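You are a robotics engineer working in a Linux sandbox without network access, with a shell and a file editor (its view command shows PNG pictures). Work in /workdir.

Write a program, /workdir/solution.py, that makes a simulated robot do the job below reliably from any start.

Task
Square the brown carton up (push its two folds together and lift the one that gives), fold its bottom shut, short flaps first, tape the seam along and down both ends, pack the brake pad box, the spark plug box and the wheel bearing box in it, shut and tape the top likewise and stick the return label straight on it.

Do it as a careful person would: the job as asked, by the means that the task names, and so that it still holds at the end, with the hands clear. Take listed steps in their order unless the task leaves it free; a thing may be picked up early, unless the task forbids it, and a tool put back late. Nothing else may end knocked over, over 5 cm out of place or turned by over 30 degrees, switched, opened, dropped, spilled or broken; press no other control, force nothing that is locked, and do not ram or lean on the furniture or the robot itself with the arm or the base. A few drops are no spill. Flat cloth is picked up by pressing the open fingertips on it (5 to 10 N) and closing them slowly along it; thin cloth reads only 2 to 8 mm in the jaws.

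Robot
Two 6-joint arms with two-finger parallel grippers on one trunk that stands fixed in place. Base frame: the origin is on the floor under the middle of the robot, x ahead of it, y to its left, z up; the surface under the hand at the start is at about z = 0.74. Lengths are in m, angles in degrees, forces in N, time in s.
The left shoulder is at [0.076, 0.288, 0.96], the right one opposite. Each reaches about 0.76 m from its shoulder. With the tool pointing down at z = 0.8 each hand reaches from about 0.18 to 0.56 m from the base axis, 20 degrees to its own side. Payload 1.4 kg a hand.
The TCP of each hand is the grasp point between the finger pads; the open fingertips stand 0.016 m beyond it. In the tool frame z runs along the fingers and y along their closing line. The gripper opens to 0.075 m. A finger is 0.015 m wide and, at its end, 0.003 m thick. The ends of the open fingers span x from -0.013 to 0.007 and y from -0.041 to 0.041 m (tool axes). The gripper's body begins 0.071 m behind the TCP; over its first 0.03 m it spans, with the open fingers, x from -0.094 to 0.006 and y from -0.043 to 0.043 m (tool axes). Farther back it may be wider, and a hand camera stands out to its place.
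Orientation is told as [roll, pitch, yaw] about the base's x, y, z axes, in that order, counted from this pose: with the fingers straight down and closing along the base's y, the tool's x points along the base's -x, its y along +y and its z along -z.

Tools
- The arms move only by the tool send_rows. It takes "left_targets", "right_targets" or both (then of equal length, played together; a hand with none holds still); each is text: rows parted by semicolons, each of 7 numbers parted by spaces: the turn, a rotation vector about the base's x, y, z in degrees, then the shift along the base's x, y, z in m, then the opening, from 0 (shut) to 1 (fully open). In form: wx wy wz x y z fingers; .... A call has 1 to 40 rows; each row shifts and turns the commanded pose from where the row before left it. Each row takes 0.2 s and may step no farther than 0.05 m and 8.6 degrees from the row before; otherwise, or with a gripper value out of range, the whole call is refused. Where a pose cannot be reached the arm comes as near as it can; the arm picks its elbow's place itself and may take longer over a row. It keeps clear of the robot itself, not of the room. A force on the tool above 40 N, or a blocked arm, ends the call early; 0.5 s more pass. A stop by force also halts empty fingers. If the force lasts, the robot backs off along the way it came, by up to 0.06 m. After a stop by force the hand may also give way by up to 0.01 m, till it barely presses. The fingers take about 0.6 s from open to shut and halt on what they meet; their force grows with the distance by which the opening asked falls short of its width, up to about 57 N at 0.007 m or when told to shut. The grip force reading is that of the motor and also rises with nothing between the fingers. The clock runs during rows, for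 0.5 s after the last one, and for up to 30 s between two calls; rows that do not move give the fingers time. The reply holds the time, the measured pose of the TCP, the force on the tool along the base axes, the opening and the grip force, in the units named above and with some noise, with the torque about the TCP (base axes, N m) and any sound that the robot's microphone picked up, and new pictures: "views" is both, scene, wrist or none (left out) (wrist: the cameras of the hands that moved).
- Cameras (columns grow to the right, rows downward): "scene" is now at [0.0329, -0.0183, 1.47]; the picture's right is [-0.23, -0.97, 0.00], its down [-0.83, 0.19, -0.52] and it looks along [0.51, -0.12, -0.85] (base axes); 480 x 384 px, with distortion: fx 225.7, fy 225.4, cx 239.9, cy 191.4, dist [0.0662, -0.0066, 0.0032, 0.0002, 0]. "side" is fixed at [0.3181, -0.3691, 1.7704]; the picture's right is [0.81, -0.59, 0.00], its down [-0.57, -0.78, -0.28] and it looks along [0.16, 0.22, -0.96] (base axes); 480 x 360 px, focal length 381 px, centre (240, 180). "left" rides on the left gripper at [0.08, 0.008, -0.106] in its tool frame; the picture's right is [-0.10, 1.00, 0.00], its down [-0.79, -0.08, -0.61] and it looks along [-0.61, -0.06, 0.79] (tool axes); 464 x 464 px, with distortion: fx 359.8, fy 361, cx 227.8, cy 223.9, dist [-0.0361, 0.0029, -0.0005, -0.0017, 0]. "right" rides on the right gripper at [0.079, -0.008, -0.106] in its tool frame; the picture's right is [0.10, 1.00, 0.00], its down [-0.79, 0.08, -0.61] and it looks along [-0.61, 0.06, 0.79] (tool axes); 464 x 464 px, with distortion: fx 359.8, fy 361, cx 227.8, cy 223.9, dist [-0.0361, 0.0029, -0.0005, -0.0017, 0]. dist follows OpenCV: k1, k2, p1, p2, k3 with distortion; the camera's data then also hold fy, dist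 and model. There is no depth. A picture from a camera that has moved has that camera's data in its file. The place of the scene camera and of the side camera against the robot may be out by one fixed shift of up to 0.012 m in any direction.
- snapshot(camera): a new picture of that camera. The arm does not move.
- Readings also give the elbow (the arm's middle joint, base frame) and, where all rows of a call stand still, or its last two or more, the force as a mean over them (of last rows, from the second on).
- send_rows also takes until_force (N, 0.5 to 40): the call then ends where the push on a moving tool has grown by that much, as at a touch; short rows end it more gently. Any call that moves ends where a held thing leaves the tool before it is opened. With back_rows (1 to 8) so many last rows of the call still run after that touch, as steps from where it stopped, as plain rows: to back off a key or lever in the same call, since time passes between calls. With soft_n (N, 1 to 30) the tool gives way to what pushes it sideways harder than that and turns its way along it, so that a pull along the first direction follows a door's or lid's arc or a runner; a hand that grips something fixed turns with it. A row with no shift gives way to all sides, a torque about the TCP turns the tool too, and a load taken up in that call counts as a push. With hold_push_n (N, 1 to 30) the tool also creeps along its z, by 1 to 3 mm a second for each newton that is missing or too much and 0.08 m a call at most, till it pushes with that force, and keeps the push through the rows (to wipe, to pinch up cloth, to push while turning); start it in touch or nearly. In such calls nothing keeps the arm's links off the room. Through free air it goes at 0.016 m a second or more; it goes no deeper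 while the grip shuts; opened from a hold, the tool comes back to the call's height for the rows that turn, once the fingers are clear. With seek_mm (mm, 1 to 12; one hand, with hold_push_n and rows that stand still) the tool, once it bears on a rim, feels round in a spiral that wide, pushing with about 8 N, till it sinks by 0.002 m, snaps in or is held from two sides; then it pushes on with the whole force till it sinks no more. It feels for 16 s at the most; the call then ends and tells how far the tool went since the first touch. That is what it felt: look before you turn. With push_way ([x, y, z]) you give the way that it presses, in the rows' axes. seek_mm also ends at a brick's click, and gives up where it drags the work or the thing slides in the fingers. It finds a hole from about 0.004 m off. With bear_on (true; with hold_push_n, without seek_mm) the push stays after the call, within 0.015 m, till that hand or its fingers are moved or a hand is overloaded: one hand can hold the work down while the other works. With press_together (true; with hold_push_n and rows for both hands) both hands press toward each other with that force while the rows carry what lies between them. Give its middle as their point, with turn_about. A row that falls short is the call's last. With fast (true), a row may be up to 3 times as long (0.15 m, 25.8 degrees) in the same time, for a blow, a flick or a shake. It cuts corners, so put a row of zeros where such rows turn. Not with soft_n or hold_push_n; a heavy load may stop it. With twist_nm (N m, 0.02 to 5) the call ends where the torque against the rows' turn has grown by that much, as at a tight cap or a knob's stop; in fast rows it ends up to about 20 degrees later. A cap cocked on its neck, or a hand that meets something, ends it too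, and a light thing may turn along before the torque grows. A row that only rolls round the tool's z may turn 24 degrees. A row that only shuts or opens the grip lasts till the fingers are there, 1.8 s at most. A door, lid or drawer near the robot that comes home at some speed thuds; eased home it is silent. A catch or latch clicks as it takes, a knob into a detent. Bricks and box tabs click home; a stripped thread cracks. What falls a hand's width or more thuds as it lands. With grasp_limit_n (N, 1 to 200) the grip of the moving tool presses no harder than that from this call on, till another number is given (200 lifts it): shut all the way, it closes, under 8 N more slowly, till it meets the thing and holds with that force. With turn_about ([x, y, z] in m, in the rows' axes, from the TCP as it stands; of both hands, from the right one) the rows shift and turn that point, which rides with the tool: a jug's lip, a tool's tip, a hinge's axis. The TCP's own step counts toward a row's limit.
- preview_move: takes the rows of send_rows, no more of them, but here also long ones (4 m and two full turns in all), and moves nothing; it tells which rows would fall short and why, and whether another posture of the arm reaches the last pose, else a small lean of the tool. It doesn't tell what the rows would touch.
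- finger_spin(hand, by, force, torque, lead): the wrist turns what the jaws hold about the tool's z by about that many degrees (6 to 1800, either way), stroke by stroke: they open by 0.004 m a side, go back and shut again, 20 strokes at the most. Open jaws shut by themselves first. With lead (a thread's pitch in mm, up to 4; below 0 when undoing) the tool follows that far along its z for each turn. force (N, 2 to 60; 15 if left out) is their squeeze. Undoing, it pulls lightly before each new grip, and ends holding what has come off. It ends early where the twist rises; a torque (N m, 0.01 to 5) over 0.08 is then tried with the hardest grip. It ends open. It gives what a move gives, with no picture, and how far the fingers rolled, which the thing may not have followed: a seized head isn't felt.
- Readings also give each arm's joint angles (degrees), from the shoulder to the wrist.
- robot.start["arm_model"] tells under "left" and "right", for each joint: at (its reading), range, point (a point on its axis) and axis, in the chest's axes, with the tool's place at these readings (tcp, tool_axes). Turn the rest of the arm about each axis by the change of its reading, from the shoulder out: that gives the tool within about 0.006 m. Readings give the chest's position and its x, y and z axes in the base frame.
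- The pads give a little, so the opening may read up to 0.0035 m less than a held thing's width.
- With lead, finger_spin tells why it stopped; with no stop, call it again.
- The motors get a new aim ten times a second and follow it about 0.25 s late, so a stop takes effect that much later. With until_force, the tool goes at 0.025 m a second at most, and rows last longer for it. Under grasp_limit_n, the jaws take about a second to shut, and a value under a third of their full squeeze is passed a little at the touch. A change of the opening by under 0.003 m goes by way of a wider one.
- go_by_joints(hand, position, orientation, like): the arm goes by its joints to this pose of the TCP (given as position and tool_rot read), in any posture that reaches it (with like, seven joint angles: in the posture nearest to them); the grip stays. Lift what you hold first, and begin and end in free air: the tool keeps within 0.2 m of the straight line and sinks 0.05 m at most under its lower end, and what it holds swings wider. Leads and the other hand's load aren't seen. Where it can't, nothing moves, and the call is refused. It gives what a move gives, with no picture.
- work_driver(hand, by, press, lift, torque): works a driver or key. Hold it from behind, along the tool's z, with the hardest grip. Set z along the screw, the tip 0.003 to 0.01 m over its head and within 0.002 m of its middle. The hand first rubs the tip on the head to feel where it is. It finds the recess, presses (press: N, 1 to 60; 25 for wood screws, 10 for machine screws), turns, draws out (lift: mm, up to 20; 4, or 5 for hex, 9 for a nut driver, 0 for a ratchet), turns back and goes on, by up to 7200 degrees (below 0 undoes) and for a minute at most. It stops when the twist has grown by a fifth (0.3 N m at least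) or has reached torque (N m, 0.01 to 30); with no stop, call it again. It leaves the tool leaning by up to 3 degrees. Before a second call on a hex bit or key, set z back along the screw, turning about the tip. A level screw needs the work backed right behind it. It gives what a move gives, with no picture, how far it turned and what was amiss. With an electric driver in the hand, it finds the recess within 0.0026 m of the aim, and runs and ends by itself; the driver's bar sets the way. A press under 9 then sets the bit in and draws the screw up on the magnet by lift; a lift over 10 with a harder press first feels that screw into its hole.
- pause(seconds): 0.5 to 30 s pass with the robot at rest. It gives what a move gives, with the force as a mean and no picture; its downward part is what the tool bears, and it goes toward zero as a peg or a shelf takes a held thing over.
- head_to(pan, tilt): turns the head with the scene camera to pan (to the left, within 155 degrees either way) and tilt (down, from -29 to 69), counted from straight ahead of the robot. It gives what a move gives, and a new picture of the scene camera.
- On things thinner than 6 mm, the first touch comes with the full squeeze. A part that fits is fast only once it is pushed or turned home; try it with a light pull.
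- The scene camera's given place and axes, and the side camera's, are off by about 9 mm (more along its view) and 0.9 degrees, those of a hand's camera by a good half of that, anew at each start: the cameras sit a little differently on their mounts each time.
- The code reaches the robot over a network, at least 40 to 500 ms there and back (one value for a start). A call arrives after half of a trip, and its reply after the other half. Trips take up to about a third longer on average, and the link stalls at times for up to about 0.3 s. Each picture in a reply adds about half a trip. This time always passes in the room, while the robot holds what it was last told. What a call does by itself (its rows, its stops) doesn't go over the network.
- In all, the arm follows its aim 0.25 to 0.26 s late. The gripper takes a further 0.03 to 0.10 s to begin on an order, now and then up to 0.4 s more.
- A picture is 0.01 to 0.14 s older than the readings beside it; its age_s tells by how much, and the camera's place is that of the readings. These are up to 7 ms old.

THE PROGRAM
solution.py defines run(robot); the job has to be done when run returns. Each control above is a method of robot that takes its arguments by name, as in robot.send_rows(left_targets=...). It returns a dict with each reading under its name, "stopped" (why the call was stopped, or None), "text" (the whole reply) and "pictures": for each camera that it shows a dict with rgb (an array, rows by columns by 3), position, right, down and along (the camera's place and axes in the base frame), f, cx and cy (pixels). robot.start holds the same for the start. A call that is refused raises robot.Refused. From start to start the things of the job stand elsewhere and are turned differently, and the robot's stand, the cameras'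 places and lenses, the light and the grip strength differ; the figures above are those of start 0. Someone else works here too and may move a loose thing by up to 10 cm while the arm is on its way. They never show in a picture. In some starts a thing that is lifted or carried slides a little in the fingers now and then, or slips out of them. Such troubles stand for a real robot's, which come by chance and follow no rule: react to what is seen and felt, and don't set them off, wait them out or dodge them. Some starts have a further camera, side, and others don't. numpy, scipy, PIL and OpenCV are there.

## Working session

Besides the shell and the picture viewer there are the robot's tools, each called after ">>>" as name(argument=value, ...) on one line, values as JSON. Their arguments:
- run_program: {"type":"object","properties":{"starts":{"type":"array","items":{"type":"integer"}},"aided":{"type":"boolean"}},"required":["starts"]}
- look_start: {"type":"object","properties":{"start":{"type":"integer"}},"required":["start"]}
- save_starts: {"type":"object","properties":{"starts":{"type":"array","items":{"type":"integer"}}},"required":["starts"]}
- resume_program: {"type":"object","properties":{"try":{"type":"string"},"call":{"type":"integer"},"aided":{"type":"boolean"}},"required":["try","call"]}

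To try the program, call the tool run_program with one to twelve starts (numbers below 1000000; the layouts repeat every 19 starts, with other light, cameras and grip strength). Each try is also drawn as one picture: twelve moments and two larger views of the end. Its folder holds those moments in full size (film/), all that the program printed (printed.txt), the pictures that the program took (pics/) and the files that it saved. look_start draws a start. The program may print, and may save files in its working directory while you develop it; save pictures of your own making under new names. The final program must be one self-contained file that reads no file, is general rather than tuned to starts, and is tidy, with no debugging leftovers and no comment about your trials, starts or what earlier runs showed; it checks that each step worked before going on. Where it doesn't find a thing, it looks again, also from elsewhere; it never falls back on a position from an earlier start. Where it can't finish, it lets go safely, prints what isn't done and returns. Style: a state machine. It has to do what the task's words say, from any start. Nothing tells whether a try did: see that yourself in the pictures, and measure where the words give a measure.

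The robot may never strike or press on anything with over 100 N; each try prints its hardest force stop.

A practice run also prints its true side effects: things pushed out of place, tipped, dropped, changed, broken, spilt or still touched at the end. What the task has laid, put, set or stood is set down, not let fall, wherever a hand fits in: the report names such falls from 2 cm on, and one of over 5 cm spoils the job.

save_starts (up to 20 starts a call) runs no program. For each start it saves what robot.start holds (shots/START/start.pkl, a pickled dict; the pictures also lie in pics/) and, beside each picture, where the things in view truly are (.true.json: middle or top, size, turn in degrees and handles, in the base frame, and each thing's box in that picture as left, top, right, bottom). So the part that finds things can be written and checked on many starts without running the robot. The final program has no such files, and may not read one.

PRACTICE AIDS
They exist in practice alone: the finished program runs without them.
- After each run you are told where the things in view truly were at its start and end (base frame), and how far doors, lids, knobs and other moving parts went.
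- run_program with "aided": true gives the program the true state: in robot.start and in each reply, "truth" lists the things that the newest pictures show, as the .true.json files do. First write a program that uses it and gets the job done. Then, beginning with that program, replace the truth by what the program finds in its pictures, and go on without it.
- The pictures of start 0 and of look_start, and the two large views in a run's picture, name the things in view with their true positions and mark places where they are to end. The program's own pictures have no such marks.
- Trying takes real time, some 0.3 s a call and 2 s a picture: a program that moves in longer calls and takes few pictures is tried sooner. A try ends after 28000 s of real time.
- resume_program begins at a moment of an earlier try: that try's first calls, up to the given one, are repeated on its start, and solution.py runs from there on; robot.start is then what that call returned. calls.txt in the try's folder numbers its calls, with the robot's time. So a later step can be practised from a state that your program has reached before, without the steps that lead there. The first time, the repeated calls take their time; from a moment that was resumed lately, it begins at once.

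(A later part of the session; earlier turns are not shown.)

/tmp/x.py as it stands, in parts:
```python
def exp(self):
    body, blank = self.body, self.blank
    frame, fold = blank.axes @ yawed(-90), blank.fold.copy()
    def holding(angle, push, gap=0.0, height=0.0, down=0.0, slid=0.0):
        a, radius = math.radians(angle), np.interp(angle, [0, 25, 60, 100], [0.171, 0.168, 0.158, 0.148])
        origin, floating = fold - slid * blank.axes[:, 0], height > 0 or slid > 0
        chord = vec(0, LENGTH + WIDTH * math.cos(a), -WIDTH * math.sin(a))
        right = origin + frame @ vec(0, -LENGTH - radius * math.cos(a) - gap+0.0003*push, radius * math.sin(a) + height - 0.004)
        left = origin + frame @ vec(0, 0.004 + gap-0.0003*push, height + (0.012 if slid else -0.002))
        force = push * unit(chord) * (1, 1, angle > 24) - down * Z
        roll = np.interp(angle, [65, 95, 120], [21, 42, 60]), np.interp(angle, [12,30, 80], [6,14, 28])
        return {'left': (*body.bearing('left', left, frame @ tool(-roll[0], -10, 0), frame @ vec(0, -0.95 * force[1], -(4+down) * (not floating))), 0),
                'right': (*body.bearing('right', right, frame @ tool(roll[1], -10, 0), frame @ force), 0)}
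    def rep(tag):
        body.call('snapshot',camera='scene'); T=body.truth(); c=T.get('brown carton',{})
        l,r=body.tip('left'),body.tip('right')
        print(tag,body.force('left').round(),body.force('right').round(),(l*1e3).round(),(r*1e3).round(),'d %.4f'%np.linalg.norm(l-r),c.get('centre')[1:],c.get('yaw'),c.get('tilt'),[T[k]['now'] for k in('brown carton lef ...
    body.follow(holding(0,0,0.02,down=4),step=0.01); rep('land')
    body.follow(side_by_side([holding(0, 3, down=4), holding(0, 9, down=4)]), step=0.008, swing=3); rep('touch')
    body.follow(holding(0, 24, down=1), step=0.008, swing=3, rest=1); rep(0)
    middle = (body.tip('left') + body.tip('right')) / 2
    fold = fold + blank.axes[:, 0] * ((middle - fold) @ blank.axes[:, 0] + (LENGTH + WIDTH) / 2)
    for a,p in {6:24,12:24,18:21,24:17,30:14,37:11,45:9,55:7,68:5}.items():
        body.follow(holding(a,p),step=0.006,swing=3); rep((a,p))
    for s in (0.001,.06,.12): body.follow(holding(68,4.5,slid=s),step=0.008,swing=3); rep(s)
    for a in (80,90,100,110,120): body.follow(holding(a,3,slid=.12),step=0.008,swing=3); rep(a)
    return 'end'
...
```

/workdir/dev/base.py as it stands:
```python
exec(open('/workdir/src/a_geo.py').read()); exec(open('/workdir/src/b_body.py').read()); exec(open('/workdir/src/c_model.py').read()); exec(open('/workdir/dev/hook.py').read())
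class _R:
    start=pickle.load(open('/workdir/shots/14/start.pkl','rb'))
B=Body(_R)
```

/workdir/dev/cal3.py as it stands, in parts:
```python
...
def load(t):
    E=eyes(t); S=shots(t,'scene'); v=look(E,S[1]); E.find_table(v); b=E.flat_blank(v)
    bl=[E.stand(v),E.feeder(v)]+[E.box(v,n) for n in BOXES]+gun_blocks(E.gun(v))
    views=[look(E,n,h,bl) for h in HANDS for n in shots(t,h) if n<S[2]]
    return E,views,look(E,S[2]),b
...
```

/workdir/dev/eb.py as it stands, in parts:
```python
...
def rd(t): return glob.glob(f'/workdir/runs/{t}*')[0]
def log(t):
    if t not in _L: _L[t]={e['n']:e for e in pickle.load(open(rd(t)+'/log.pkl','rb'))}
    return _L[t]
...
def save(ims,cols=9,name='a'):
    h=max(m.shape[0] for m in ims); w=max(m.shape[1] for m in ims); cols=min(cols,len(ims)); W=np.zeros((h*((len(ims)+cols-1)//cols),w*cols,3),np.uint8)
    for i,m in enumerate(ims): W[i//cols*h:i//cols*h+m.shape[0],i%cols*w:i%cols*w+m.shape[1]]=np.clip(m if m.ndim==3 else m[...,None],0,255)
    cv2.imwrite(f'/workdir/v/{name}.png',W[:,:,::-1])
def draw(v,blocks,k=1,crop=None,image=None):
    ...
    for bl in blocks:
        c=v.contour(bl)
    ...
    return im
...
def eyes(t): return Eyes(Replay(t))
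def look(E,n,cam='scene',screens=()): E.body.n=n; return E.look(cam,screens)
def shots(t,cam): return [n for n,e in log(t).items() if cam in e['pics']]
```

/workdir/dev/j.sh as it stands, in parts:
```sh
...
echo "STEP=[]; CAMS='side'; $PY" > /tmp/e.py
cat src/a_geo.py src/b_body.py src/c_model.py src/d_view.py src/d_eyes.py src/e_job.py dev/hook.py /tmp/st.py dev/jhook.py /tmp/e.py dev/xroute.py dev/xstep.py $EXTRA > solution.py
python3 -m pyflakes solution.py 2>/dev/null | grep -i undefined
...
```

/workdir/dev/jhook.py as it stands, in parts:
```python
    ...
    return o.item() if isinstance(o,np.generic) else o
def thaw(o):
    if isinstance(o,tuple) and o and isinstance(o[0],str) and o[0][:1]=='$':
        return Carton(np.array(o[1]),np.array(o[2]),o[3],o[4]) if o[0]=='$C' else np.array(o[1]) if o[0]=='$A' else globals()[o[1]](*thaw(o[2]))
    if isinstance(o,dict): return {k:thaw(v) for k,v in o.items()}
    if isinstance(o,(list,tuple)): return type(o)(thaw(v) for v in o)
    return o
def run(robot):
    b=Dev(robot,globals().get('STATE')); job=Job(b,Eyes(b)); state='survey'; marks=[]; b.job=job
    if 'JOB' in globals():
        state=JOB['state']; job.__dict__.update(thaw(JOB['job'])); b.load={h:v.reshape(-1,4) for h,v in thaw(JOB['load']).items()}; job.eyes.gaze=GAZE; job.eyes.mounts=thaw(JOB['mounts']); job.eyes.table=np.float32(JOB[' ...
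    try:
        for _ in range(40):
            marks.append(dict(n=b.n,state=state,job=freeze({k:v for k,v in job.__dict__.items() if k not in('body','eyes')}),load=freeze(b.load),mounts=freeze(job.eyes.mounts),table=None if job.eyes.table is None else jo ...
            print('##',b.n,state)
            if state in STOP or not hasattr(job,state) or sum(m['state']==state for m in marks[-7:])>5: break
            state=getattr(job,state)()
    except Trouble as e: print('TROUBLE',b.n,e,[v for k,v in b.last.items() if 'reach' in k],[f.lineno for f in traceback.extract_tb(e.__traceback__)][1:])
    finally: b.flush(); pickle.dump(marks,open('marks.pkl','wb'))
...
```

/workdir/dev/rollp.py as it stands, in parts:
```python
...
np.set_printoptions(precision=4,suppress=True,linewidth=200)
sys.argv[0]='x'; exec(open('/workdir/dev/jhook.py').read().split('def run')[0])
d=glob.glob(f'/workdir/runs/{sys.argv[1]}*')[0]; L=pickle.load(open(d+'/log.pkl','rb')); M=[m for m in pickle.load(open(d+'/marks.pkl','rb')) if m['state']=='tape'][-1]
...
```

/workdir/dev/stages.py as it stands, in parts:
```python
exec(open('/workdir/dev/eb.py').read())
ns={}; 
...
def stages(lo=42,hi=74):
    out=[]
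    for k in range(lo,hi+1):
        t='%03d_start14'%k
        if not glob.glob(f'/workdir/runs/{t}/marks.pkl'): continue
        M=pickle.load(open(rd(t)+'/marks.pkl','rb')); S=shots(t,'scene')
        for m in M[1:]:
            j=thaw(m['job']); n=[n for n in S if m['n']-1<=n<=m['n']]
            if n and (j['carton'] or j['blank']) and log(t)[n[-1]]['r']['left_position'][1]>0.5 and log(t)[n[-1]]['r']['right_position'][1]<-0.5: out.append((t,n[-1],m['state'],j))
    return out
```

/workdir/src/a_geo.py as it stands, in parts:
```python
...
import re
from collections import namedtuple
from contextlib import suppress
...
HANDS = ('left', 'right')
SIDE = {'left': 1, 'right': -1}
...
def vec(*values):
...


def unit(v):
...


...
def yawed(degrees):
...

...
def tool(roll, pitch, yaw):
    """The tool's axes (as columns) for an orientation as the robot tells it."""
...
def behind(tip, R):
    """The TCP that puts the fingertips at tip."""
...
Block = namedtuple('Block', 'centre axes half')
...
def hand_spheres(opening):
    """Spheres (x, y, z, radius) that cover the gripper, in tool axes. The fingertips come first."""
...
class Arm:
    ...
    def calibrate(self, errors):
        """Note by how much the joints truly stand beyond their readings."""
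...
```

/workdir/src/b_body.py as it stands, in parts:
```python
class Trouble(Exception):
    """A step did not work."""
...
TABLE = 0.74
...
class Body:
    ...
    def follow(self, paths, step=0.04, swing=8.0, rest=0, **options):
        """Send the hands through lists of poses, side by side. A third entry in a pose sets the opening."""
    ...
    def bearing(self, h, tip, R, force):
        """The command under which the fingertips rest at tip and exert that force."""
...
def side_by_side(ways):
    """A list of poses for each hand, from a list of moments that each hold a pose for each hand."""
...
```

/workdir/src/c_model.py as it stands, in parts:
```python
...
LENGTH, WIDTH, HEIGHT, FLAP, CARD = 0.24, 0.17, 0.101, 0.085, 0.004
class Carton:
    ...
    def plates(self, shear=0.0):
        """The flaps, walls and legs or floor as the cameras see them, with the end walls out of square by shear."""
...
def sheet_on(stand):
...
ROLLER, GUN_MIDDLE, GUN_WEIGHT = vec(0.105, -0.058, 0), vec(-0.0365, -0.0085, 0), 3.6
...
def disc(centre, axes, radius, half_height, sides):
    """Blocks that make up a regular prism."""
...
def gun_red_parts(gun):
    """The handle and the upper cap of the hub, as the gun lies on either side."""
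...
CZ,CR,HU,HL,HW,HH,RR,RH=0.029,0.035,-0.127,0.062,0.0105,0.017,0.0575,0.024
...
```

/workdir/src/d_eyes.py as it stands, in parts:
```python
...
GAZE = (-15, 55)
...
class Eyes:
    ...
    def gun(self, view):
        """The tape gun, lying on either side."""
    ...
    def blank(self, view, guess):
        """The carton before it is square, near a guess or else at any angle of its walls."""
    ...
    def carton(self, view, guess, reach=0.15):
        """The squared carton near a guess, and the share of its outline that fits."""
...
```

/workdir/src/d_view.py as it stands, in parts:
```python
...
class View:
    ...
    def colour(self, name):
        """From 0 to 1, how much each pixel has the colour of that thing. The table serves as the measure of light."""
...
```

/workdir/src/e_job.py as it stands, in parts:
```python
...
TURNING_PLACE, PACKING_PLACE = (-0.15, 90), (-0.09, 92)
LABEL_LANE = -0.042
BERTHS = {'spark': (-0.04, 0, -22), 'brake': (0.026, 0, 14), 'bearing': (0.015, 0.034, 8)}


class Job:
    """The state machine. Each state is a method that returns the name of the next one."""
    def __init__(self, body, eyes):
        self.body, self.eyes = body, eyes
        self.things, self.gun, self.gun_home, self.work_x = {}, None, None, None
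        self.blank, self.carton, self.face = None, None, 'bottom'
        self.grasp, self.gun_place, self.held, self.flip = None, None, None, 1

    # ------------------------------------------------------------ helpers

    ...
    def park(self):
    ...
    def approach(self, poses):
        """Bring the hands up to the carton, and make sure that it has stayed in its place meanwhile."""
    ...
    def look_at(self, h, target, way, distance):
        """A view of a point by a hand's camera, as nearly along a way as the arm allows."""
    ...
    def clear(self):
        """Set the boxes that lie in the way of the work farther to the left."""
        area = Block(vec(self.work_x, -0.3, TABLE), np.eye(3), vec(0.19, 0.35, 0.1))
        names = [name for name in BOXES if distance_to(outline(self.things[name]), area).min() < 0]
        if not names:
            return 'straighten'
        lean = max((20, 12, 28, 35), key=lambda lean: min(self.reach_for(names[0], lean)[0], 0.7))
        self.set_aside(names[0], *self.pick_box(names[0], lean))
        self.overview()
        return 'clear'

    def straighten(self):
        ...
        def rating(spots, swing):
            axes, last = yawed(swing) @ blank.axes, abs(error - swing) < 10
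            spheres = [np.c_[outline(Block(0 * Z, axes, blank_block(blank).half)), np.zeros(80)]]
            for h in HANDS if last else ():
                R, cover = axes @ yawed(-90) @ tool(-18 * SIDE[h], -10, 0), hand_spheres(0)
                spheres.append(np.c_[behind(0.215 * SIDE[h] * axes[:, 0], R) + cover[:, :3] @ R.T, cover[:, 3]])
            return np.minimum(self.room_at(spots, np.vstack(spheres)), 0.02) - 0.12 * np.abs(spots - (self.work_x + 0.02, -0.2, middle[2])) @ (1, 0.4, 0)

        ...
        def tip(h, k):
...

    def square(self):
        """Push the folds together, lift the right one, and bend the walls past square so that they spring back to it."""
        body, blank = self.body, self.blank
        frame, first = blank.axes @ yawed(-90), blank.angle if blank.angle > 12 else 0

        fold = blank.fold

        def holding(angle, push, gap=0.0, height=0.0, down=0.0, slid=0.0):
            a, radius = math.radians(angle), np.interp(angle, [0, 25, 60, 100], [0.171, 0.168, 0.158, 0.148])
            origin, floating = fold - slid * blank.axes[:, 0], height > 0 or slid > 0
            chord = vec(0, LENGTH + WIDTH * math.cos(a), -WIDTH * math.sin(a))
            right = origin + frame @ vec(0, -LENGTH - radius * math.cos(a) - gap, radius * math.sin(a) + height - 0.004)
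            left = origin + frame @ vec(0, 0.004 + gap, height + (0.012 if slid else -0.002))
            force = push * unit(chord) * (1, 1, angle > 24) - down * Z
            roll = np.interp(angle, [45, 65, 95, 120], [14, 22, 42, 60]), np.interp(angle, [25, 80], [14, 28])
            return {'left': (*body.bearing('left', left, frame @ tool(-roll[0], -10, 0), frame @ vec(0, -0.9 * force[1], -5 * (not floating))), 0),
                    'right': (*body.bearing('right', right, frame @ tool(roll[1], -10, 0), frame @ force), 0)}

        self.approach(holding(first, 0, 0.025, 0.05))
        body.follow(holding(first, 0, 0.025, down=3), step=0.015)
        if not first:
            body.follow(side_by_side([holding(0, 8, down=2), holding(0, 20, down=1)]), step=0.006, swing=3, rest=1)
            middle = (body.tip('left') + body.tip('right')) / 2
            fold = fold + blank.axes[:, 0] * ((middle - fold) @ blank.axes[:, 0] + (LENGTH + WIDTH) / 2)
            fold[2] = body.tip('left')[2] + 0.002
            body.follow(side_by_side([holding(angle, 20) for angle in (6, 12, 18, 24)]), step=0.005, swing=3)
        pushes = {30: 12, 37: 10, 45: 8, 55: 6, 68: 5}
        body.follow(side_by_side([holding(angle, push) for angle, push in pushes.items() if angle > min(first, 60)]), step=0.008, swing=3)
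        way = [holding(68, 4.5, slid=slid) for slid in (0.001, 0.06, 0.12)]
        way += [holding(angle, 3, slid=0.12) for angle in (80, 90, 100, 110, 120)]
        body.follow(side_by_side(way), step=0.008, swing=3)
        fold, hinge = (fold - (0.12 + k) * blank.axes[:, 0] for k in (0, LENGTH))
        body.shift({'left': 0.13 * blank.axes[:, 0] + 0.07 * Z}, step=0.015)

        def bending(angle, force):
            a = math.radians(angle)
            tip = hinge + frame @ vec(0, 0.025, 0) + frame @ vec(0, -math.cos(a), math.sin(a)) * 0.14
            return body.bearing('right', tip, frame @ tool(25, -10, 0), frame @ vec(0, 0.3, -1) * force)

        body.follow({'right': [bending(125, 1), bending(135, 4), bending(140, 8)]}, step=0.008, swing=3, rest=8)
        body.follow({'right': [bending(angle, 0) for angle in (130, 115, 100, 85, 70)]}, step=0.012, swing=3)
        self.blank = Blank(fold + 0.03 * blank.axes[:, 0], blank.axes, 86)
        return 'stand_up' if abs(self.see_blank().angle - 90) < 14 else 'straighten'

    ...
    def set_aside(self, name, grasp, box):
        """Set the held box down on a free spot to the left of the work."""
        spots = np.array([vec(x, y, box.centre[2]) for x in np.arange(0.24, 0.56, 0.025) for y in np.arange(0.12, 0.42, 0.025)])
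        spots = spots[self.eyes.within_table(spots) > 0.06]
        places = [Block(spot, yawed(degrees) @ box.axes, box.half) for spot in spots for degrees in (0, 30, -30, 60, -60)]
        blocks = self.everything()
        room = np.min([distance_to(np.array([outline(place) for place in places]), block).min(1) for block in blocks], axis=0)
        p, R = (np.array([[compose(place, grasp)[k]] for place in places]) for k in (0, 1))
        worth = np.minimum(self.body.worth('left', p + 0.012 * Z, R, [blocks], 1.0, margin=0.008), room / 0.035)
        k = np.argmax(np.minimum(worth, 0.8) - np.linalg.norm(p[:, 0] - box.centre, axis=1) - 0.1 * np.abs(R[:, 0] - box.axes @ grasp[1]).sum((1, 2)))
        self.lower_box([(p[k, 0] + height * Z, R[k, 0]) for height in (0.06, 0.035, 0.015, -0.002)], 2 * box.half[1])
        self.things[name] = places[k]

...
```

>>> resume_program(try="077_start14", call=53, aided=true)

```text
start 14: the program ran to its end; ended at 116 s after 3 calls; force stops 1, the hardest at 40 N; side effects: rt carton back is still touched; picture: runs/083_start14/film.png
truly, at the start (base frame, m): brown carton middle [0.46, -0.06, 0.742], turned -90.0 degrees; brake pad box middle [0.321, 0.267, 0.757], turned -93.0 degrees; brown carton inside top [0.415, -0.06, 0.828], turned -90.0 degrees; spark plug box middle [0.365, 0.119, 0.753], turned -65.0 degrees; wheel bearing box middle [0.545, 0.323, 0.752], turned 61.0 degrees; return label middle [0.585, 0.19, 0.815], turned -90.0 degrees; brown carton front bottom flap middle [0.366, -0.06, 0.742], turned to 0.0 degrees (shut 90.0, open 0.0); brown carton left bottom flap middle [0.37, -0.025, 0.749], turned to 0.0 degrees (shut 90.0, open 0.0); brown carton back bottom flap middle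 [0.366, -0.23, 0.752], turned to 0.0 degrees (shut 90.0, open 0.0); brown carton left wall middle [0.46, -0.025, 0.749], turned to 2.0 degrees (shut 90.0, open 0.0); brown carton back wall middle [0.46, -0.23, 0.752], turned to 178.0 degrees (shut 90.0, open 0.0); brown carton left top flap middle [0.55, -0.025, 0.749], turned to 0.0 degrees (shut 90.0, open 0.0); brown carton front top flap middle [0.554, -0.06, 0.742], turned to 0.0 degrees (shut 90.0, open 0.0); label feeder middle [0.611, 0.19, 0.777], turned -90.0 degrees; brown carton back top flap middle [0.554, -0.23, 0.752], turned to 0.0 degrees (shut 90.0, open 0.0)
truly, at the end (base frame, m): brown carton middle [0.384, -0.106, 0.742], turned -89.0 degrees; brake pad box middle [0.321, 0.267, 0.757], turned -93.0 degrees; brown carton inside top [0.34, -0.107, 0.829], turned -89.0 degrees; spark plug box middle [0.365, 0.122, 0.753], turned -66.0 degrees; wheel bearing box middle [0.545, 0.323, 0.752], turned 61.0 degrees; return label middle [0.585, 0.19, 0.815], turned -90.0 degrees; brown carton right wall middle [0.389, -0.311, 0.744], turned to 2.0 degrees (shut 90.0, open 0.0); brown carton left wall middle [0.384, -0.071, 0.749], turned to 2.0 degrees (shut 90.0, open 0.0); brown carton right bottom flap middle [0.299, -0.312, 0.744], turned to 0.0 degrees (shut 90.0, open 0.0); brown carton back wall middle [0.388, -0.276, 0.751], turned to 178.0 degrees (shut 90.0, open 0.0); brown carton left bottom flap middle [0.294, -0.072, 0.749], turned to 0.0 degrees (shut 90.0, open 0.0); red tape gun middle [0.484, -0.481, 0.769], turned 10.0 degrees; brown carton left top flap middle [0.474, -0.069, 0.749], turned to 0.0 degrees (shut 90.0, open 0.0); brown carton back bottom flap middle [0.294, -0.277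, 0.751], turned to 0.0 degrees (shut 90.0, open 0.0); brown carton back top flap middle [0.482, -0.274, 0.751], turned to 0.0 degrees (shut 90.0, open 0.0); brown carton front bottom flap middle [0.291, -0.108, 0.742], turned to 0.1 degrees (shut 90.0, open 0.0)
truly, parts that move: brown carton front bottom flap turns from 90 (shut) to 0 (open) degrees: 0 at the start, 0 to 0.1 on the way, 0.1 at the end; brown carton left bottom flap turns from 90 (shut) to 0 (open) degrees: 0 at the start, 0 to 0 on the way, 0 at the end; brown carton back bottom flap turns from 90 (shut) to 0 (open) degrees: 0 at the start, 0 to 0 on the way, 0 at the end; brown carton left wall turns from 90 (shut) to 0 (open) degrees: 2 at the start, 2 to 2 on the way, 2 at the end; brown carton back wall turns from 90 (shut) to 0 (open) degrees: 178 at the start, 178 to 178 on the way, 178 at the end; brown carton left top flap turns from 90 (shut) to 0 (open) degrees: 0 at the start, 0 to 0 on the way, 0 at the end; brown carton front top flap turns from 90 (shut) to 0 (open) degrees: 0 at the start, 0 to 0 on the way, 0 at the end; brown carton back top flap turns from 90 (shut) to 0 (open) degrees: 0 at the start, 0 to 0 on the way, 0 at the end
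## 53 exp
land [ 0.  1. 11.] [ 0. -1.  9.] [383.  48. 738.] [ 376. -418.  739.] d 0.4659 [-0.094, 0.742] -89.0 0 [2.0]
TROUBLE 56 a move was cut short: stopped in row 10 (left hand): the force on the tool passed its limit at 40 N (the readings are from after the stop); the commanded pose is now the measured one [] [2083, 2061, 299]
```

```bash
cd /workdir && python3 - <<'EOF'
s=open('/tmp/x.py').read()
a=s.index("    body.follow(holding(0,0,0.02,down=4)"); b=s.index("    for a,p in {6")
s=s[:a]+'''    body.follow(holding(0,0,0.018,down=2),step=0.01); rep('land')
    fold = fold + blank.axes[:, 0] * ((body.tip('left') - fold) @ blank.axes[:, 0] - 0.004)
    body.follow({'right':[holding(0, 0, down=1)['right'], holding(0, 5, down=1)['right']]}, step=0.008, swing=3); rep('touch')
    body.follow(side_by_side([holding(0, 10, down=2), holding(0, 24, down=1)]), step=0.008, swing=3, rest=1); rep(0)
'''+s[b:]
open('/tmp/x.py','w').write(s)
EOF
PY="JOB['state']='exp'" EXTRA=/tmp/x.py dev/j.sh 077 53 "end"
```

```text
(no output)
```

>>> resume_program(try="077_start14", call=53, aided=true)

```text
start 14: the program ran to its end; ended at 152 s after 40 calls; force stops 0; side effects: rt carton right is still touched; rt carton left is still touched; rt carton left top is still touched; picture: runs/084_start14/film.png
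truly, at the start (base frame, m): brown carton middle [0.46, -0.06, 0.742], turned -90.0 degrees; brake pad box middle [0.321, 0.267, 0.757], turned -93.0 degrees; brown carton inside top [0.415, -0.06, 0.828], turned -90.0 degrees; spark plug box middle [0.365, 0.119, 0.753], turned -65.0 degrees; wheel bearing box middle [0.545, 0.323, 0.752], turned 61.0 degrees; return label middle [0.585, 0.19, 0.815], turned -90.0 degrees; brown carton front bottom flap middle [0.366, -0.06, 0.742], turned to 0.0 degrees (shut 90.0, open 0.0); brown carton left bottom flap middle [0.37, -0.025, 0.749], turned to 0.0 degrees (shut 90.0, open 0.0); brown carton back bottom flap middle [0.366, -0.23, 0.752], turned to 0.0 degrees (shut 90.0, open 0.0); brown carton left wall middle [0.46, -0.025, 0.749], turned to 2.0 degrees (shut 90.0, open 0.0); brown carton back wall middle [0.46, -0.23, 0.752], turned to 178.0 degrees (shut 90.0, open 0.0); brown carton left top flap middle [0.55, -0.025, 0.749], turned to 0.0 degrees (shut 90.0, open 0.0); brown carton front top flap middle [0.554, -0.06, 0.742], turned to 0.0 degrees (shut 90.0, open 0.0); label feeder middle [0.611, 0.19, 0.777], turned -90.0 degrees; brown carton back top flap middle [0.554, -0.23, 0.752], turned to 0.0 degrees (shut 90.0, open 0.0)
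truly, at the end (base frame, m): brown carton middle [0.383, -0.182, 0.751], turned -93.0 degrees; brake pad box middle [0.321, 0.267, 0.757], turned -93.0 degrees; brown carton inside top [0.337, -0.186, 0.838], turned -93.0 degrees; spark plug box middle [0.365, 0.122, 0.753], turned -66.0 degrees; wheel bearing box middle [0.545, 0.323, 0.752], turned 61.0 degrees; return label middle [0.585, 0.19, 0.815], turned -90.0 degrees; brown carton right wall middle [0.378, -0.26, 0.818], turned to 124.9 degrees (shut 90.0, open 0.0); brown carton left wall middle [0.39, -0.018, 0.835], turned to 124.9 degrees (shut 90.0, open 0.0); brown carton right bottom flap middle [0.288, -0.256, 0.817], turned to 0.0 degrees (shut 90.0, open 0.0); brown carton right top flap middle [0.468, -0.264, 0.819], turned to -0.0 degrees (shut 90.0, open 0.0); brown carton left bottom flap middle [0.3, -0.013, 0.834], turned to 0.0 degrees (shut 90.0, open 0.0); brown carton left top flap middle [0.48, -0.022, 0.835], turned to 0.0 degrees (shut 90.0, open 0.0); brown carton back wall middle [0.385, -0.096, 0.901], turned to 55.1 degrees (shut 90.0, open 0.0); brown carton front bottom flap middle [0.289, -0.177, 0.751], turned to 0.1 degrees (shut 90.0, open 0.0); brown carton front top flap middle [0.476, -0.187, 0.752], turned to 0.0 degrees (shut 90.0, open 0.0); brown carton back bottom flap middle [0.292, -0.091, 0.901], turned to 0.0 degrees (shut 90.0, open 0.0)
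truly, parts that move: brown carton front bottom flap turns from 90 (shut) to 0 (open) degrees: 0 at the start, 0 to 0.1 on the way, 0.1 at the end; brown carton left bottom flap turns from 90 (shut) to 0 (open) degrees: 0 at the start, 0 to 0 on the way, 0 at the end; brown carton back bottom flap turns from 90 (shut) to 0 (open) degrees: 0 at the start, 0 to 0 on the way, 0 at the end; brown carton left wall turns from 90 (shut) to 0 (open) degrees: 2 at the start, 2 to 124.9 on the way, 124.9 at the end; brown carton back wall turns from 90 (shut) to 0 (open) degrees: 178 at the start, 55.1 to 178 on the way, 55.1 at the end; brown carton left top flap turns from 90 (shut) to 0 (open) degrees: 0 at the start, 0 to 0 on the way, 0 at the end; brown carton front top flap turns from 90 (shut) to 0 (open) degrees: 0 at the start, 0 to 0 on the way, 0 at the end; brown carton back top flap turns from 90 (shut) to 0 (open) degrees: 0 at the start, 0 to 0 on the way, 0 at the end
## 53 exp
land [ 0.  1. 10.] [ 0. -1.  7.] [383.  47. 738.] [ 377. -418.  739.] d 0.4645 [-0.094, 0.742] -89.0 0 [2.0]
touch [-0.  2.  8.] [ 0. -7.  3.] [383.  47. 738.] [ 384. -379.  739.] d 0.4256 [-0.079, 0.742] -89.0 0 [2.0]
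0 [ 2. 22.  8.] [  1. -22.   5.] [382.  39. 741.] [ 383. -357.  739.] d 0.3962 [-0.065, 0.742] -89.0 0 [2.0]
(6, 24) [-1. 22.  7.] [  2. -22.  -0.] [382.  39. 741.] [ 383. -356.  748.] d 0.3954 [-0.065, 0.742] -89.0 0 [5.0]
(12, 24) [-0. 23.  6.] [  0. -22.   2.] [382.  39. 741.] [ 382. -354.  767.] d 0.3939 [-0.065, 0.742] -89.0 0 [11.4]
(18, 21) [ 1. 19.  6.] [  2. -17.   1.] [382.  40. 741.] [ 381. -351.  783.] d 0.3933 [-0.065, 0.742] -89.0 0 [17.0]
(24, 17) [-0. 14.  6.] [  1. -13.   3.] [382.  41. 740.] [ 381. -347.  800.] d 0.3925 [-0.065, 0.742] -89.0 0 [23.0]
(30, 14) [ 1. 11.  5.] [  1. -11.   3.] [382.  42. 740.] [ 380. -343.  810.] d 0.3916 [-0.065, 0.742] -89.0 0 [26.7]
(37, 11) [0. 9. 5.] [  1. -10.   2.] [382.  43. 740.] [ 380. -335.  825.] d 0.3878 [-0.066, 0.742] -89.0 0 [32.7]
(45, 9) [1. 7. 6.] [-0. -9.  3.] [382.  44. 740.] [ 381. -324.  843.] d 0.3816 [-0.066, 0.742] -89.0 0 [39.7]
(55, 7) [0. 5. 7.] [-1. -9.  5.] [382.  44. 739.] [ 382. -307.  861.] d 0.3721 [-0.066, 0.742] -89.0 0 [48.9]
(68, 5) [0. 3. 7.] [ 1. -2. -0.] [383.  44. 739.] [ 383. -254.  875.] d 0.3268 [-0.068, 0.743] -89.0 0 [69.6]
0.001 [ 1.  1. -3.] [ 2. -3.  0.] [383.  43. 740.] [ 383. -253.  875.] d 0.3261 [-0.068, 0.743] -89.0 0 [69.7]
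0.06 [-3.  4. -1.] [-2. -0. -0.] [381. -20. 757.] [ 374. -307.  879.] d 0.3122 [-0.131, 0.752] -90.0 4 [77.2]
0.12 [-3.  4. -0.] [-2. -1.  0.] [381. -82. 760.] [ 375. -366.  879.] d 0.3086 [-0.192, 0.752] -90.0 5 [78.5]
80 [ 1.  1. -2.] [ 2. -2.  0.] [380. -72. 748.] [ 375. -346.  879.] d 0.3041 [-0.183, 0.747] -90.0 2 [79.0]
90 [ 1.  0. -1.] [ 2. -3. -1.] [379. -70. 746.] [ 376. -321.  878.] d 0.2841 [-0.182, 0.746] -90.0 2 [88.5]
100 [ 1.  1. -0.] [ 2. -3. -0.] [384. -72. 753.] [ 375. -296.  873.] d 0.2536 [-0.183, 0.751] -91.0 4 [101.8]
110 [ 0.  1. -0.] [ 2. -3. -0.] [384. -74. 752.] [ 376. -268.  867.] d 0.2264 [-0.184, 0.752] -91.0 4 [114.1]
120 [ 1.  2. -1.] [ 2. -3.  0.] [388. -74. 752.] [ 375. -245.  857.] d 0.2009 [-0.182, 0.751] -93.0 4 [124.7]
## 93 end
```

```bash
cd /workdir && python3 - <<'EOF'
s=open('src/e_job.py').read()
a=s.index("    def square(self):"); b=s.index("        way = [holding(68, 4.5")
s=s[:a]+'''    def square(self):
        """Push the folds together, lift the right one, and bend the walls past square so that they spring back to it."""
        body, blank = self.body, self.blank
        frame, fold, first = blank.axes @ yawed(-90), blank.fold, blank.angle if blank.angle > 12 else 0
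        squeeze = min(24 + 2 * self.failures['square'], 29)

        def holding(angle, push, gap=0.0, height=0.0, down=0.0, slid=0.0):
            a, radius = math.radians(angle), np.interp(angle, [0, 25, 60, 100], [0.171, 0.168, 0.158, 0.148])
            origin, floating, gap = fold - slid * blank.axes[:, 0], height > 0 or slid > 0, gap - FLEX * push
            chord = vec(0, LENGTH + WIDTH * math.cos(a), -WIDTH * math.sin(a))
            right = origin + frame @ vec(0, -LENGTH - radius * math.cos(a) - gap, radius * math.sin(a) + height - 0.004)
            left = origin + frame @ vec(0, 0.004 + gap, height + (0.012 if slid else -0.002))
            force = push * unit(chord) * (1, 1, angle > 24) - down * Z
            roll = np.interp(angle, [65, 95, 120], [21, 42, 60]), np.interp(angle, [12, 30, 80], [6, 14, 28])
            return {'left': (*body.bearing('left', left, frame @ tool(-roll[0], -10, 0), frame @ vec(0, -0.95 * force[1], -(4 + down) * (not floating))), 0),
                    'right': (*body.bearing('right', right, frame @ tool(roll[1], -10, 0), frame @ force), 0)}

        def span():
            return np.linalg.norm(body.tip('left') - body.tip('right')) + FLEX * (body.force('left') - body.force('right')) @ blank.axes[:, 0]

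        self.approach(holding(first, 0, 0.018, 0.05))
        body.follow(holding(first, 0, 0.018, down=2), step=0.01)
        fold = fold + blank.axes[:, 0] * ((body.tip('left') - fold) @ blank.axes[:, 0] - 0.004)
        body.follow({'right': [holding(first, push, down=1)['right'] for push in (0, 5)]}, step=0.008, swing=3)
        if not first:
            body.follow(holding(0, 11, down=2), step=0.008, swing=3)
            if span() < LENGTH + WIDTH - 0.02:
                raise Trouble('a fingertip slid over its fold')
            body.follow(holding(0, squeeze, down=1), step=0.008, swing=3, rest=1)
            flat = span()
            lifting = ((6, squeeze), (12, squeeze), (18, squeeze - 3), (24, 17), (30, 14))
            body.follow(side_by_side([holding(*way) for way in lifting]), step=0.006, swing=3, rest=1)
            if span() > flat - 0.005:
                body.follow(side_by_side([holding(*way) for way in ((18, 12), (8, 9), (3, 3), (2, 0, 0.015))]), step=0.012, swing=3)
                raise Trouble('the fold does not give')
        pushes = {18: 18, 24: 16, 30: 14, 37: 11, 45: 9, 55: 7, 68: 5}
        body.follow(side_by_side([holding(angle, push) for angle, push in pushes.items() if angle > min(first or 30, 60)]), step=0.007, swing=3)
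'''+s[b:]
s=s.replace("        self.grasp, self.gun_place, self.held, self.flip = None, None, None, 1\n","        self.grasp, self.gun_place, self.held, self.flip = None, None, None, 1\n        self.failures = Counter()\n")
s=s.replace("LABEL_LANE = -0.042\n","LABEL_LANE = -0.042\nFLEX = 0.00033\n")
s=s.replace("tool(-18 * SIDE[h], -10, 0), hand_spheres(0)","tool(-21 if h == 'left' else 8, -10, 0), hand_spheres(0)")
s=s.replace("behind(0.215 * SIDE[h] * axes[:, 0], R)","behind(0.225 * SIDE[h] * axes[:, 0], R)")
s=s.replace("area = Block(vec(self.work_x, -0.3, TABLE), np.eye(3), vec(0.19, 0.35, 0.1))","area = Block(vec(self.work_x, -0.3, TABLE), np.eye(3), vec(0.19, 0.39, 0.1))")
s=s.replace("for y in np.arange(0.12, 0.42, 0.025)])","for y in np.arange(0.17, 0.44, 0.025)])")
open('src/e_job.py','w').write(s)
s=open('src/a_geo.py').read()
s=s.replace("from collections import namedtuple","from collections import Counter, namedtuple")
open('src/a_geo.py','w').write(s)
s=open('dev/jhook.py').read()
s=s.replace("if k not in('body','eyes')}","if k not in('body','eyes','failures')}")
open('dev/jhook.py','w').write(s)
EOF
dev/j.sh - 14 "done"
```

```text
(no output)
```

>>> run_program(starts=[14], aided=true)

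```text
start 14: the program ran to its end; ended at 401 s after 176 calls; force stops 0; side effects: none; picture: runs/085_start14/film.png
truly, at the start (base frame, m): brown carton middle [0.46, -0.06, 0.742], turned -90.0 degrees; brake pad box middle [0.321, 0.267, 0.757], turned -93.0 degrees; brown carton inside top [0.415, -0.06, 0.828], turned -90.0 degrees; spark plug box middle [0.365, 0.119, 0.753], turned -65.0 degrees; wheel bearing box middle [0.545, 0.323, 0.752], turned 61.0 degrees; return label middle [0.585, 0.19, 0.815], turned -90.0 degrees; brown carton front bottom flap middle [0.366, -0.06, 0.742], turned to 0.0 degrees (shut 90.0, open 0.0); brown carton left bottom flap middle [0.37, -0.025, 0.749], turned to 0.0 degrees (shut 90.0, open 0.0); brown carton back bottom flap middle [0.366, -0.23, 0.752], turned to 0.0 degrees (shut 90.0, open 0.0); brown carton left wall middle [0.46, -0.025, 0.749], turned to 2.0 degrees (shut 90.0, open 0.0); brown carton back wall middle [0.46, -0.23, 0.752], turned to 178.0 degrees (shut 90.0, open 0.0); brown carton left top flap middle [0.55, -0.025, 0.749], turned to 0.0 degrees (shut 90.0, open 0.0); brown carton front top flap middle [0.554, -0.06, 0.742], turned to 0.0 degrees (shut 90.0, open 0.0); label feeder middle [0.611, 0.19, 0.777], turned -90.0 degrees; brown carton back top flap middle [0.554, -0.23, 0.752], turned to 0.0 degrees (shut 90.0, open 0.0)
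truly, at the end (base frame, m): brown carton middle [0.322, -0.247, 0.876], turned -54.0 degrees; brake pad box middle [0.321, 0.267, 0.757], turned -93.0 degrees; spark plug box middle [0.431, 0.181, 0.753], turned -65.0 degrees; wheel bearing box middle [0.545, 0.323, 0.752], turned 61.0 degrees; return label middle [0.585, 0.19, 0.815], turned -90.0 degrees; brown carton front bottom flap middle [0.35, -0.226, 0.953], turned to 53.2 degrees (shut 90.0, open 0.0); brown carton right bottom flap middle [0.437, -0.258, 0.921], turned to 93.4 degrees (shut 90.0, open 0.0); brown carton front top flap middle [0.321, -0.247, 0.783], turned to -0.7 degrees (shut 90.0, open 0.0); red tape gun middle [0.484, -0.481, 0.769], turned 10.0 degrees; brown carton right top flap middle [0.463, -0.293, 0.787], turned to 0.0 degrees (shut 90.0, open 0.0)
truly, parts that move: brown carton front bottom flap turns from 90 (shut) to 0 (open) degrees: 0 at the start, -0.7 to 90.7 on the way, 53.2 at the end; brown carton left bottom flap turns from 90 (shut) to 0 (open) degrees: 0 at the start, 0 to 172 on the way, 93.6 at the end; brown carton back bottom flap turns from 90 (shut) to 0 (open) degrees: 0 at the start, -13.7 to 86.4 on the way, 44.7 at the end; brown carton left wall turns from 90 (shut) to 0 (open) degrees: 2 at the start, 2 to 135 on the way, 90.6 at the end; brown carton back wall turns from 90 (shut) to 0 (open) degrees: 178 at the start, 45 to 178 on the way, 89.4 at the end; brown carton left top flap turns from 90 (shut) to 0 (open) degrees: 0 at the start, 0 to 0 on the way, 0 at the end; brown carton front top flap turns from 90 (shut) to 0 (open) degrees: 0 at the start, -1 to 8.9 on the way, -0.7 at the end; brown carton back top flap turns from 90 (shut) to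 0 (open) degrees: 0 at the start, 0 to 1.9 on the way, 1.1 at the end
## 0 survey
   calibrated 16 1.0 1.4 0 [ 0.007 -0.008 -2.532  0.649] [ 0.3 -5.5  5.8  0.2  0.5  1.3] [ 1.1  0.4 -3.6 -0.3  0.4 -0.2] [-1.7 -9.1 11.9  0.1 -0.3 -0.6] [-0.5  0.2 -0.  -2.3 -1.8 -0.5] [-1.   0.5 -0.1  0.9 -1.5 -3.4]
   vs|feeder [  6 -16] -1|spark [ 7 -9] -0|brake [12 -8] -8|bearing [ 12 -16] -3|gun [-8 -7] 3|blank [  2 -11] -1
## 40 clear
   close spark box 0.61
## 62 clear
## 62 straighten
## 71 straighten
## 71 square
## 87 stand_up
   pinch ('left', 3, 30, 0.02, 18) 0.82
   K 101 [ 467 -126] 92 [ 2  1 -3  6] | true [ 377 -109] -86 rw 80
## 101 fold_short
   pinch ('left', 2, 30, 0.02, 0) 1.0
   K 114 [ 415 -129] 85 [ 2  1 -6  6] | true [ 327 -102] -93 rw 80
## 114 fold_short
   K 126 [ 414 -129] 86 [ 96 100  -2 -11] | true [ 324 -116] -92 rbf 94
## 126 fold_long
   clasp 1.4 [(array([-0.91, -0.  , -0.42]), 0.65), (array([ 0.91, -0.  , -0.42]), 0.65)] [0. 0. 0.]
   K 138 [ 396 -181] 63 [ 96 104  -3   5] | true [ 315 -138] -115 rbf 94
## 138 fold_long
   K 163 [ 391 -186] 58 [92 91 55 66] | true [ 316 -135] -120 rbf 94 fbf 53 bbf 45
## 163 take_gun
   clasp 0.8 [(array([-0.91, -0.07, -0.42]), 0.65), (array([ 0.47, -0.44, -0.76]), 0)] [0. 0. 0.]
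   K 175 [ 389 -203] 126 [92 92 55 58] | true [ 322 -247] -54 fbf 53 rbf 93
## 175 take_gun
TROUBLE 176 the tape gun is not seen [] [1711, 1685, 1062]
```

```bash
cd /workdir && cat > dev/rp.py <<'EOF'
# replay helper: job state of a run at call n, with eyes that replay its pictures
exec(open('/workdir/dev/eb.py').read()); exec(open('/workdir/src/e_job.py').read())
_j=open('/workdir/dev/jhook.py').read(); exec(_j[_j.index('def thaw'):_j.index('def run(')])
def job_at(t,n):
    M=[m for m in pickle.load(open(rd(t)+'/marks.pkl','rb')) if m['n']<=n][-1]
    E=eyes(t); J=Job(E.body,E); J.__dict__.update(thaw(M['job'])); E.mounts=thaw(M['mounts']); E.gaze=GAZE
    E.table=None if M['table'] is None else np.float32(M['table']); E.body.load={h:v.reshape(-1,4) for h,v in thaw(M['load']).items()}
    for h in HANDS: E.body.arms[h].calibrate(np.array(M['errors'][h]))
    E.body.n=n; E.body.reading=log(t)[n]['r']; E.body.aim={h:(np.array(log(t)[n]['state'][h][0]),tool(*log(t)[n]['state'][h][1])) for h in HANDS}; E.body.opening={h:log(t)[n]['state'][h][2] for h in HANDS}
    return J,E
EOF
cat > /tmp/a.py <<'EOF'
exec(open('/workdir/dev/rp.py').read())
J,E=job_at('085',176); v=look(E,176)
n=[k for k in shots('085','left') if k>40][0]; w=look(E,n,'left')
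save([draw(v,[gun_red_parts(J.gun),J.carton.plates()],3,(J.gun[0]+vec(0,.1,0),464)),draw(v,[],3,(J.gun[0]+vec(0,.1,0),464),v.colour('red')),draw(w,[[J.things['spark']]])])
EOF
python3 /tmp/a.py
```

```text
(no output)
```

View /workdir/v/a.png

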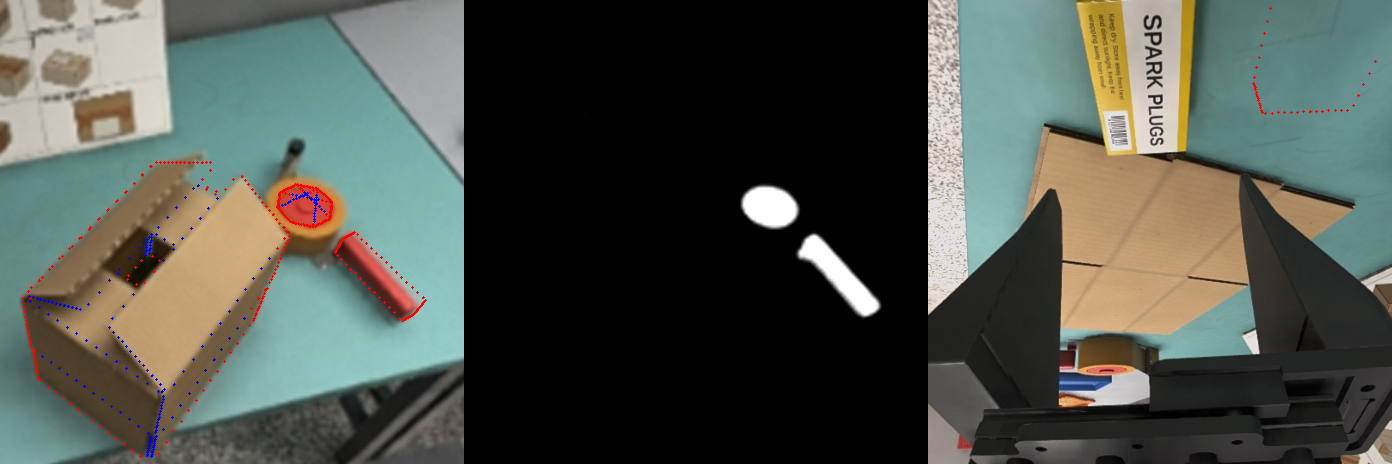

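```bash
cd /workdir && cat > /tmp/x.py <<'EOF'
def exp(self):
    g=self.gun; mid=g[0]+g[1]@GUN_MIDDLE
    for way in (-Z,vec(.6,0,-1),vec(0,-.8,-1),vec(0,.8,-1),vec(1,-1,-.7),vec(0.3,1,-.4),vec(0.3,-1,-.4)):
        with suppress(NoWay): self.look_at('right',mid,way,0.3); print(self.body.n)
    self.park()
    s=self.things['stand']
    for h,way in (('right',X),('right',X+.5*Y),('left',X-.8*Y),('left',X-.4*Y-.5*Z)):
        with suppress(NoWay): self.look_at(h,s.centre,way,0.5); print(self.body.n); self.park()
    return 'end'
Job.exp=exp
EOF
PY="JOB['state']='exp'" EXTRA=/tmp/x.py dev/j.sh 085 62 "end"
```

```text
(no output)
```

>>> resume_program(try="085_start14", call=62, aided=true)

```text
start 14: the program ran to its end; ended at 183 s after 27 calls; force stops 0; side effects: none; picture: runs/086_start14/film.png
truly, at the start (base frame, m): brown carton middle [0.46, -0.06, 0.742], turned -90.0 degrees; brake pad box middle [0.321, 0.267, 0.757], turned -93.0 degrees; brown carton inside top [0.415, -0.06, 0.828], turned -90.0 degrees; spark plug box middle [0.365, 0.119, 0.753], turned -65.0 degrees; wheel bearing box middle [0.545, 0.323, 0.752], turned 61.0 degrees; return label middle [0.585, 0.19, 0.815], turned -90.0 degrees; brown carton front bottom flap middle [0.366, -0.06, 0.742], turned to 0.0 degrees (shut 90.0, open 0.0); brown carton left bottom flap middle [0.37, -0.025, 0.749], turned to 0.0 degrees (shut 90.0, open 0.0); brown carton back bottom flap middle [0.366, -0.23, 0.752], turned to 0.0 degrees (shut 90.0, open 0.0); brown carton left wall middle [0.46, -0.025, 0.749], turned to 2.0 degrees (shut 90.0, open 0.0); brown carton back wall middle [0.46, -0.23, 0.752], turned to 178.0 degrees (shut 90.0, open 0.0); brown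 carton left top flap middle [0.55, -0.025, 0.749], turned to 0.0 degrees (shut 90.0, open 0.0); brown carton front top flap middle [0.554, -0.06, 0.742], turned to 0.0 degrees (shut 90.0, open 0.0); label feeder middle [0.611, 0.19, 0.777], turned -90.0 degrees; brown carton back top flap middle [0.554, -0.23, 0.752], turned to 0.0 degrees (shut 90.0, open 0.0)
truly, at the end (base frame, m): brake pad box middle [0.321, 0.267, 0.757], turned -93.0 degrees; brown carton inside top [0.415, -0.06, 0.828], turned -90.0 degrees; spark plug box middle [0.431, 0.181, 0.753], turned -65.0 degrees; wheel bearing box middle [0.545, 0.323, 0.752], turned 61.0 degrees; return label middle [0.585, 0.19, 0.815], turned -90.0 degrees; red tape gun middle [0.484, -0.481, 0.769], turned 10.0 degrees
truly, parts that move: brown carton front bottom flap turns from 90 (shut) to 0 (open) degrees: 0 at the start, 0 to 0 on the way, 0 at the end; brown carton left bottom flap turns from 90 (shut) to 0 (open) degrees: 0 at the start, 0 to 0 on the way, 0 at the end; brown carton back bottom flap turns from 90 (shut) to 0 (open) degrees: 0 at the start, 0 to 0 on the way, 0 at the end; brown carton left wall turns from 90 (shut) to 0 (open) degrees: 2 at the start, 2 to 2 on the way, 2 at the end; brown carton back wall turns from 90 (shut) to 0 (open) degrees: 178 at the start, 178 to 178 on the way, 178 at the end; brown carton left top flap turns from 90 (shut) to 0 (open) degrees: 0 at the start, 0 to 0 on the way, 0 at the end; brown carton front top flap turns from 90 (shut) to 0 (open) degrees: 0 at the start, 0 to 0 on the way, 0 at the end; brown carton back top flap turns from 90 (shut) to 0 (open) degrees: 0 at the start, 0 to 0 on the way, 0 at the end
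## 62 exp
64
66
68
70
72
74
76
79
82
85
88
## 89 end
```

```bash
cd /workdir && cat > /tmp/a.py <<'EOF'
exec(open('/workdir/dev/rp.py').read())
J,E=job_at('086',63); ims=[]
for c in ('right','left'):
  for n in shots('086',c):
    v=look(E,n,c); ims.append(cv2.resize(draw(v,[gun_red_parts(J.gun)+disc(*J.gun,RR,RH,16),[sheet_on(J.things['stand'])]]),(348,348),interpolation=cv2.INTER_AREA)); print(n,c,[ (t['centre'],t['size'],t['yaw']) for k,t in tru('086',n).items() if k in('leaflet',)])
save(ims,4)
EOF
python3 /tmp/a.py
```

```text
64 right []
66 right []
68 right [([0.854, -0.145, 0.873], [0.42, 0.193, 0.265], -90.0)]
70 right []
72 right []
74 right []
76 right []
79 right [([0.854, -0.145, 0.873], [0.42, 0.193, 0.265], -90.0)]
82 right [([0.854, -0.145, 0.873], [0.42, 0.193, 0.265], -90.0)]
85 left [([0.854, -0.145, 0.873], [0.42, 0.193, 0.265], -90.0)]
88 left [([0.854, -0.145, 0.873], [0.42, 0.193, 0.265], -90.0)]
```

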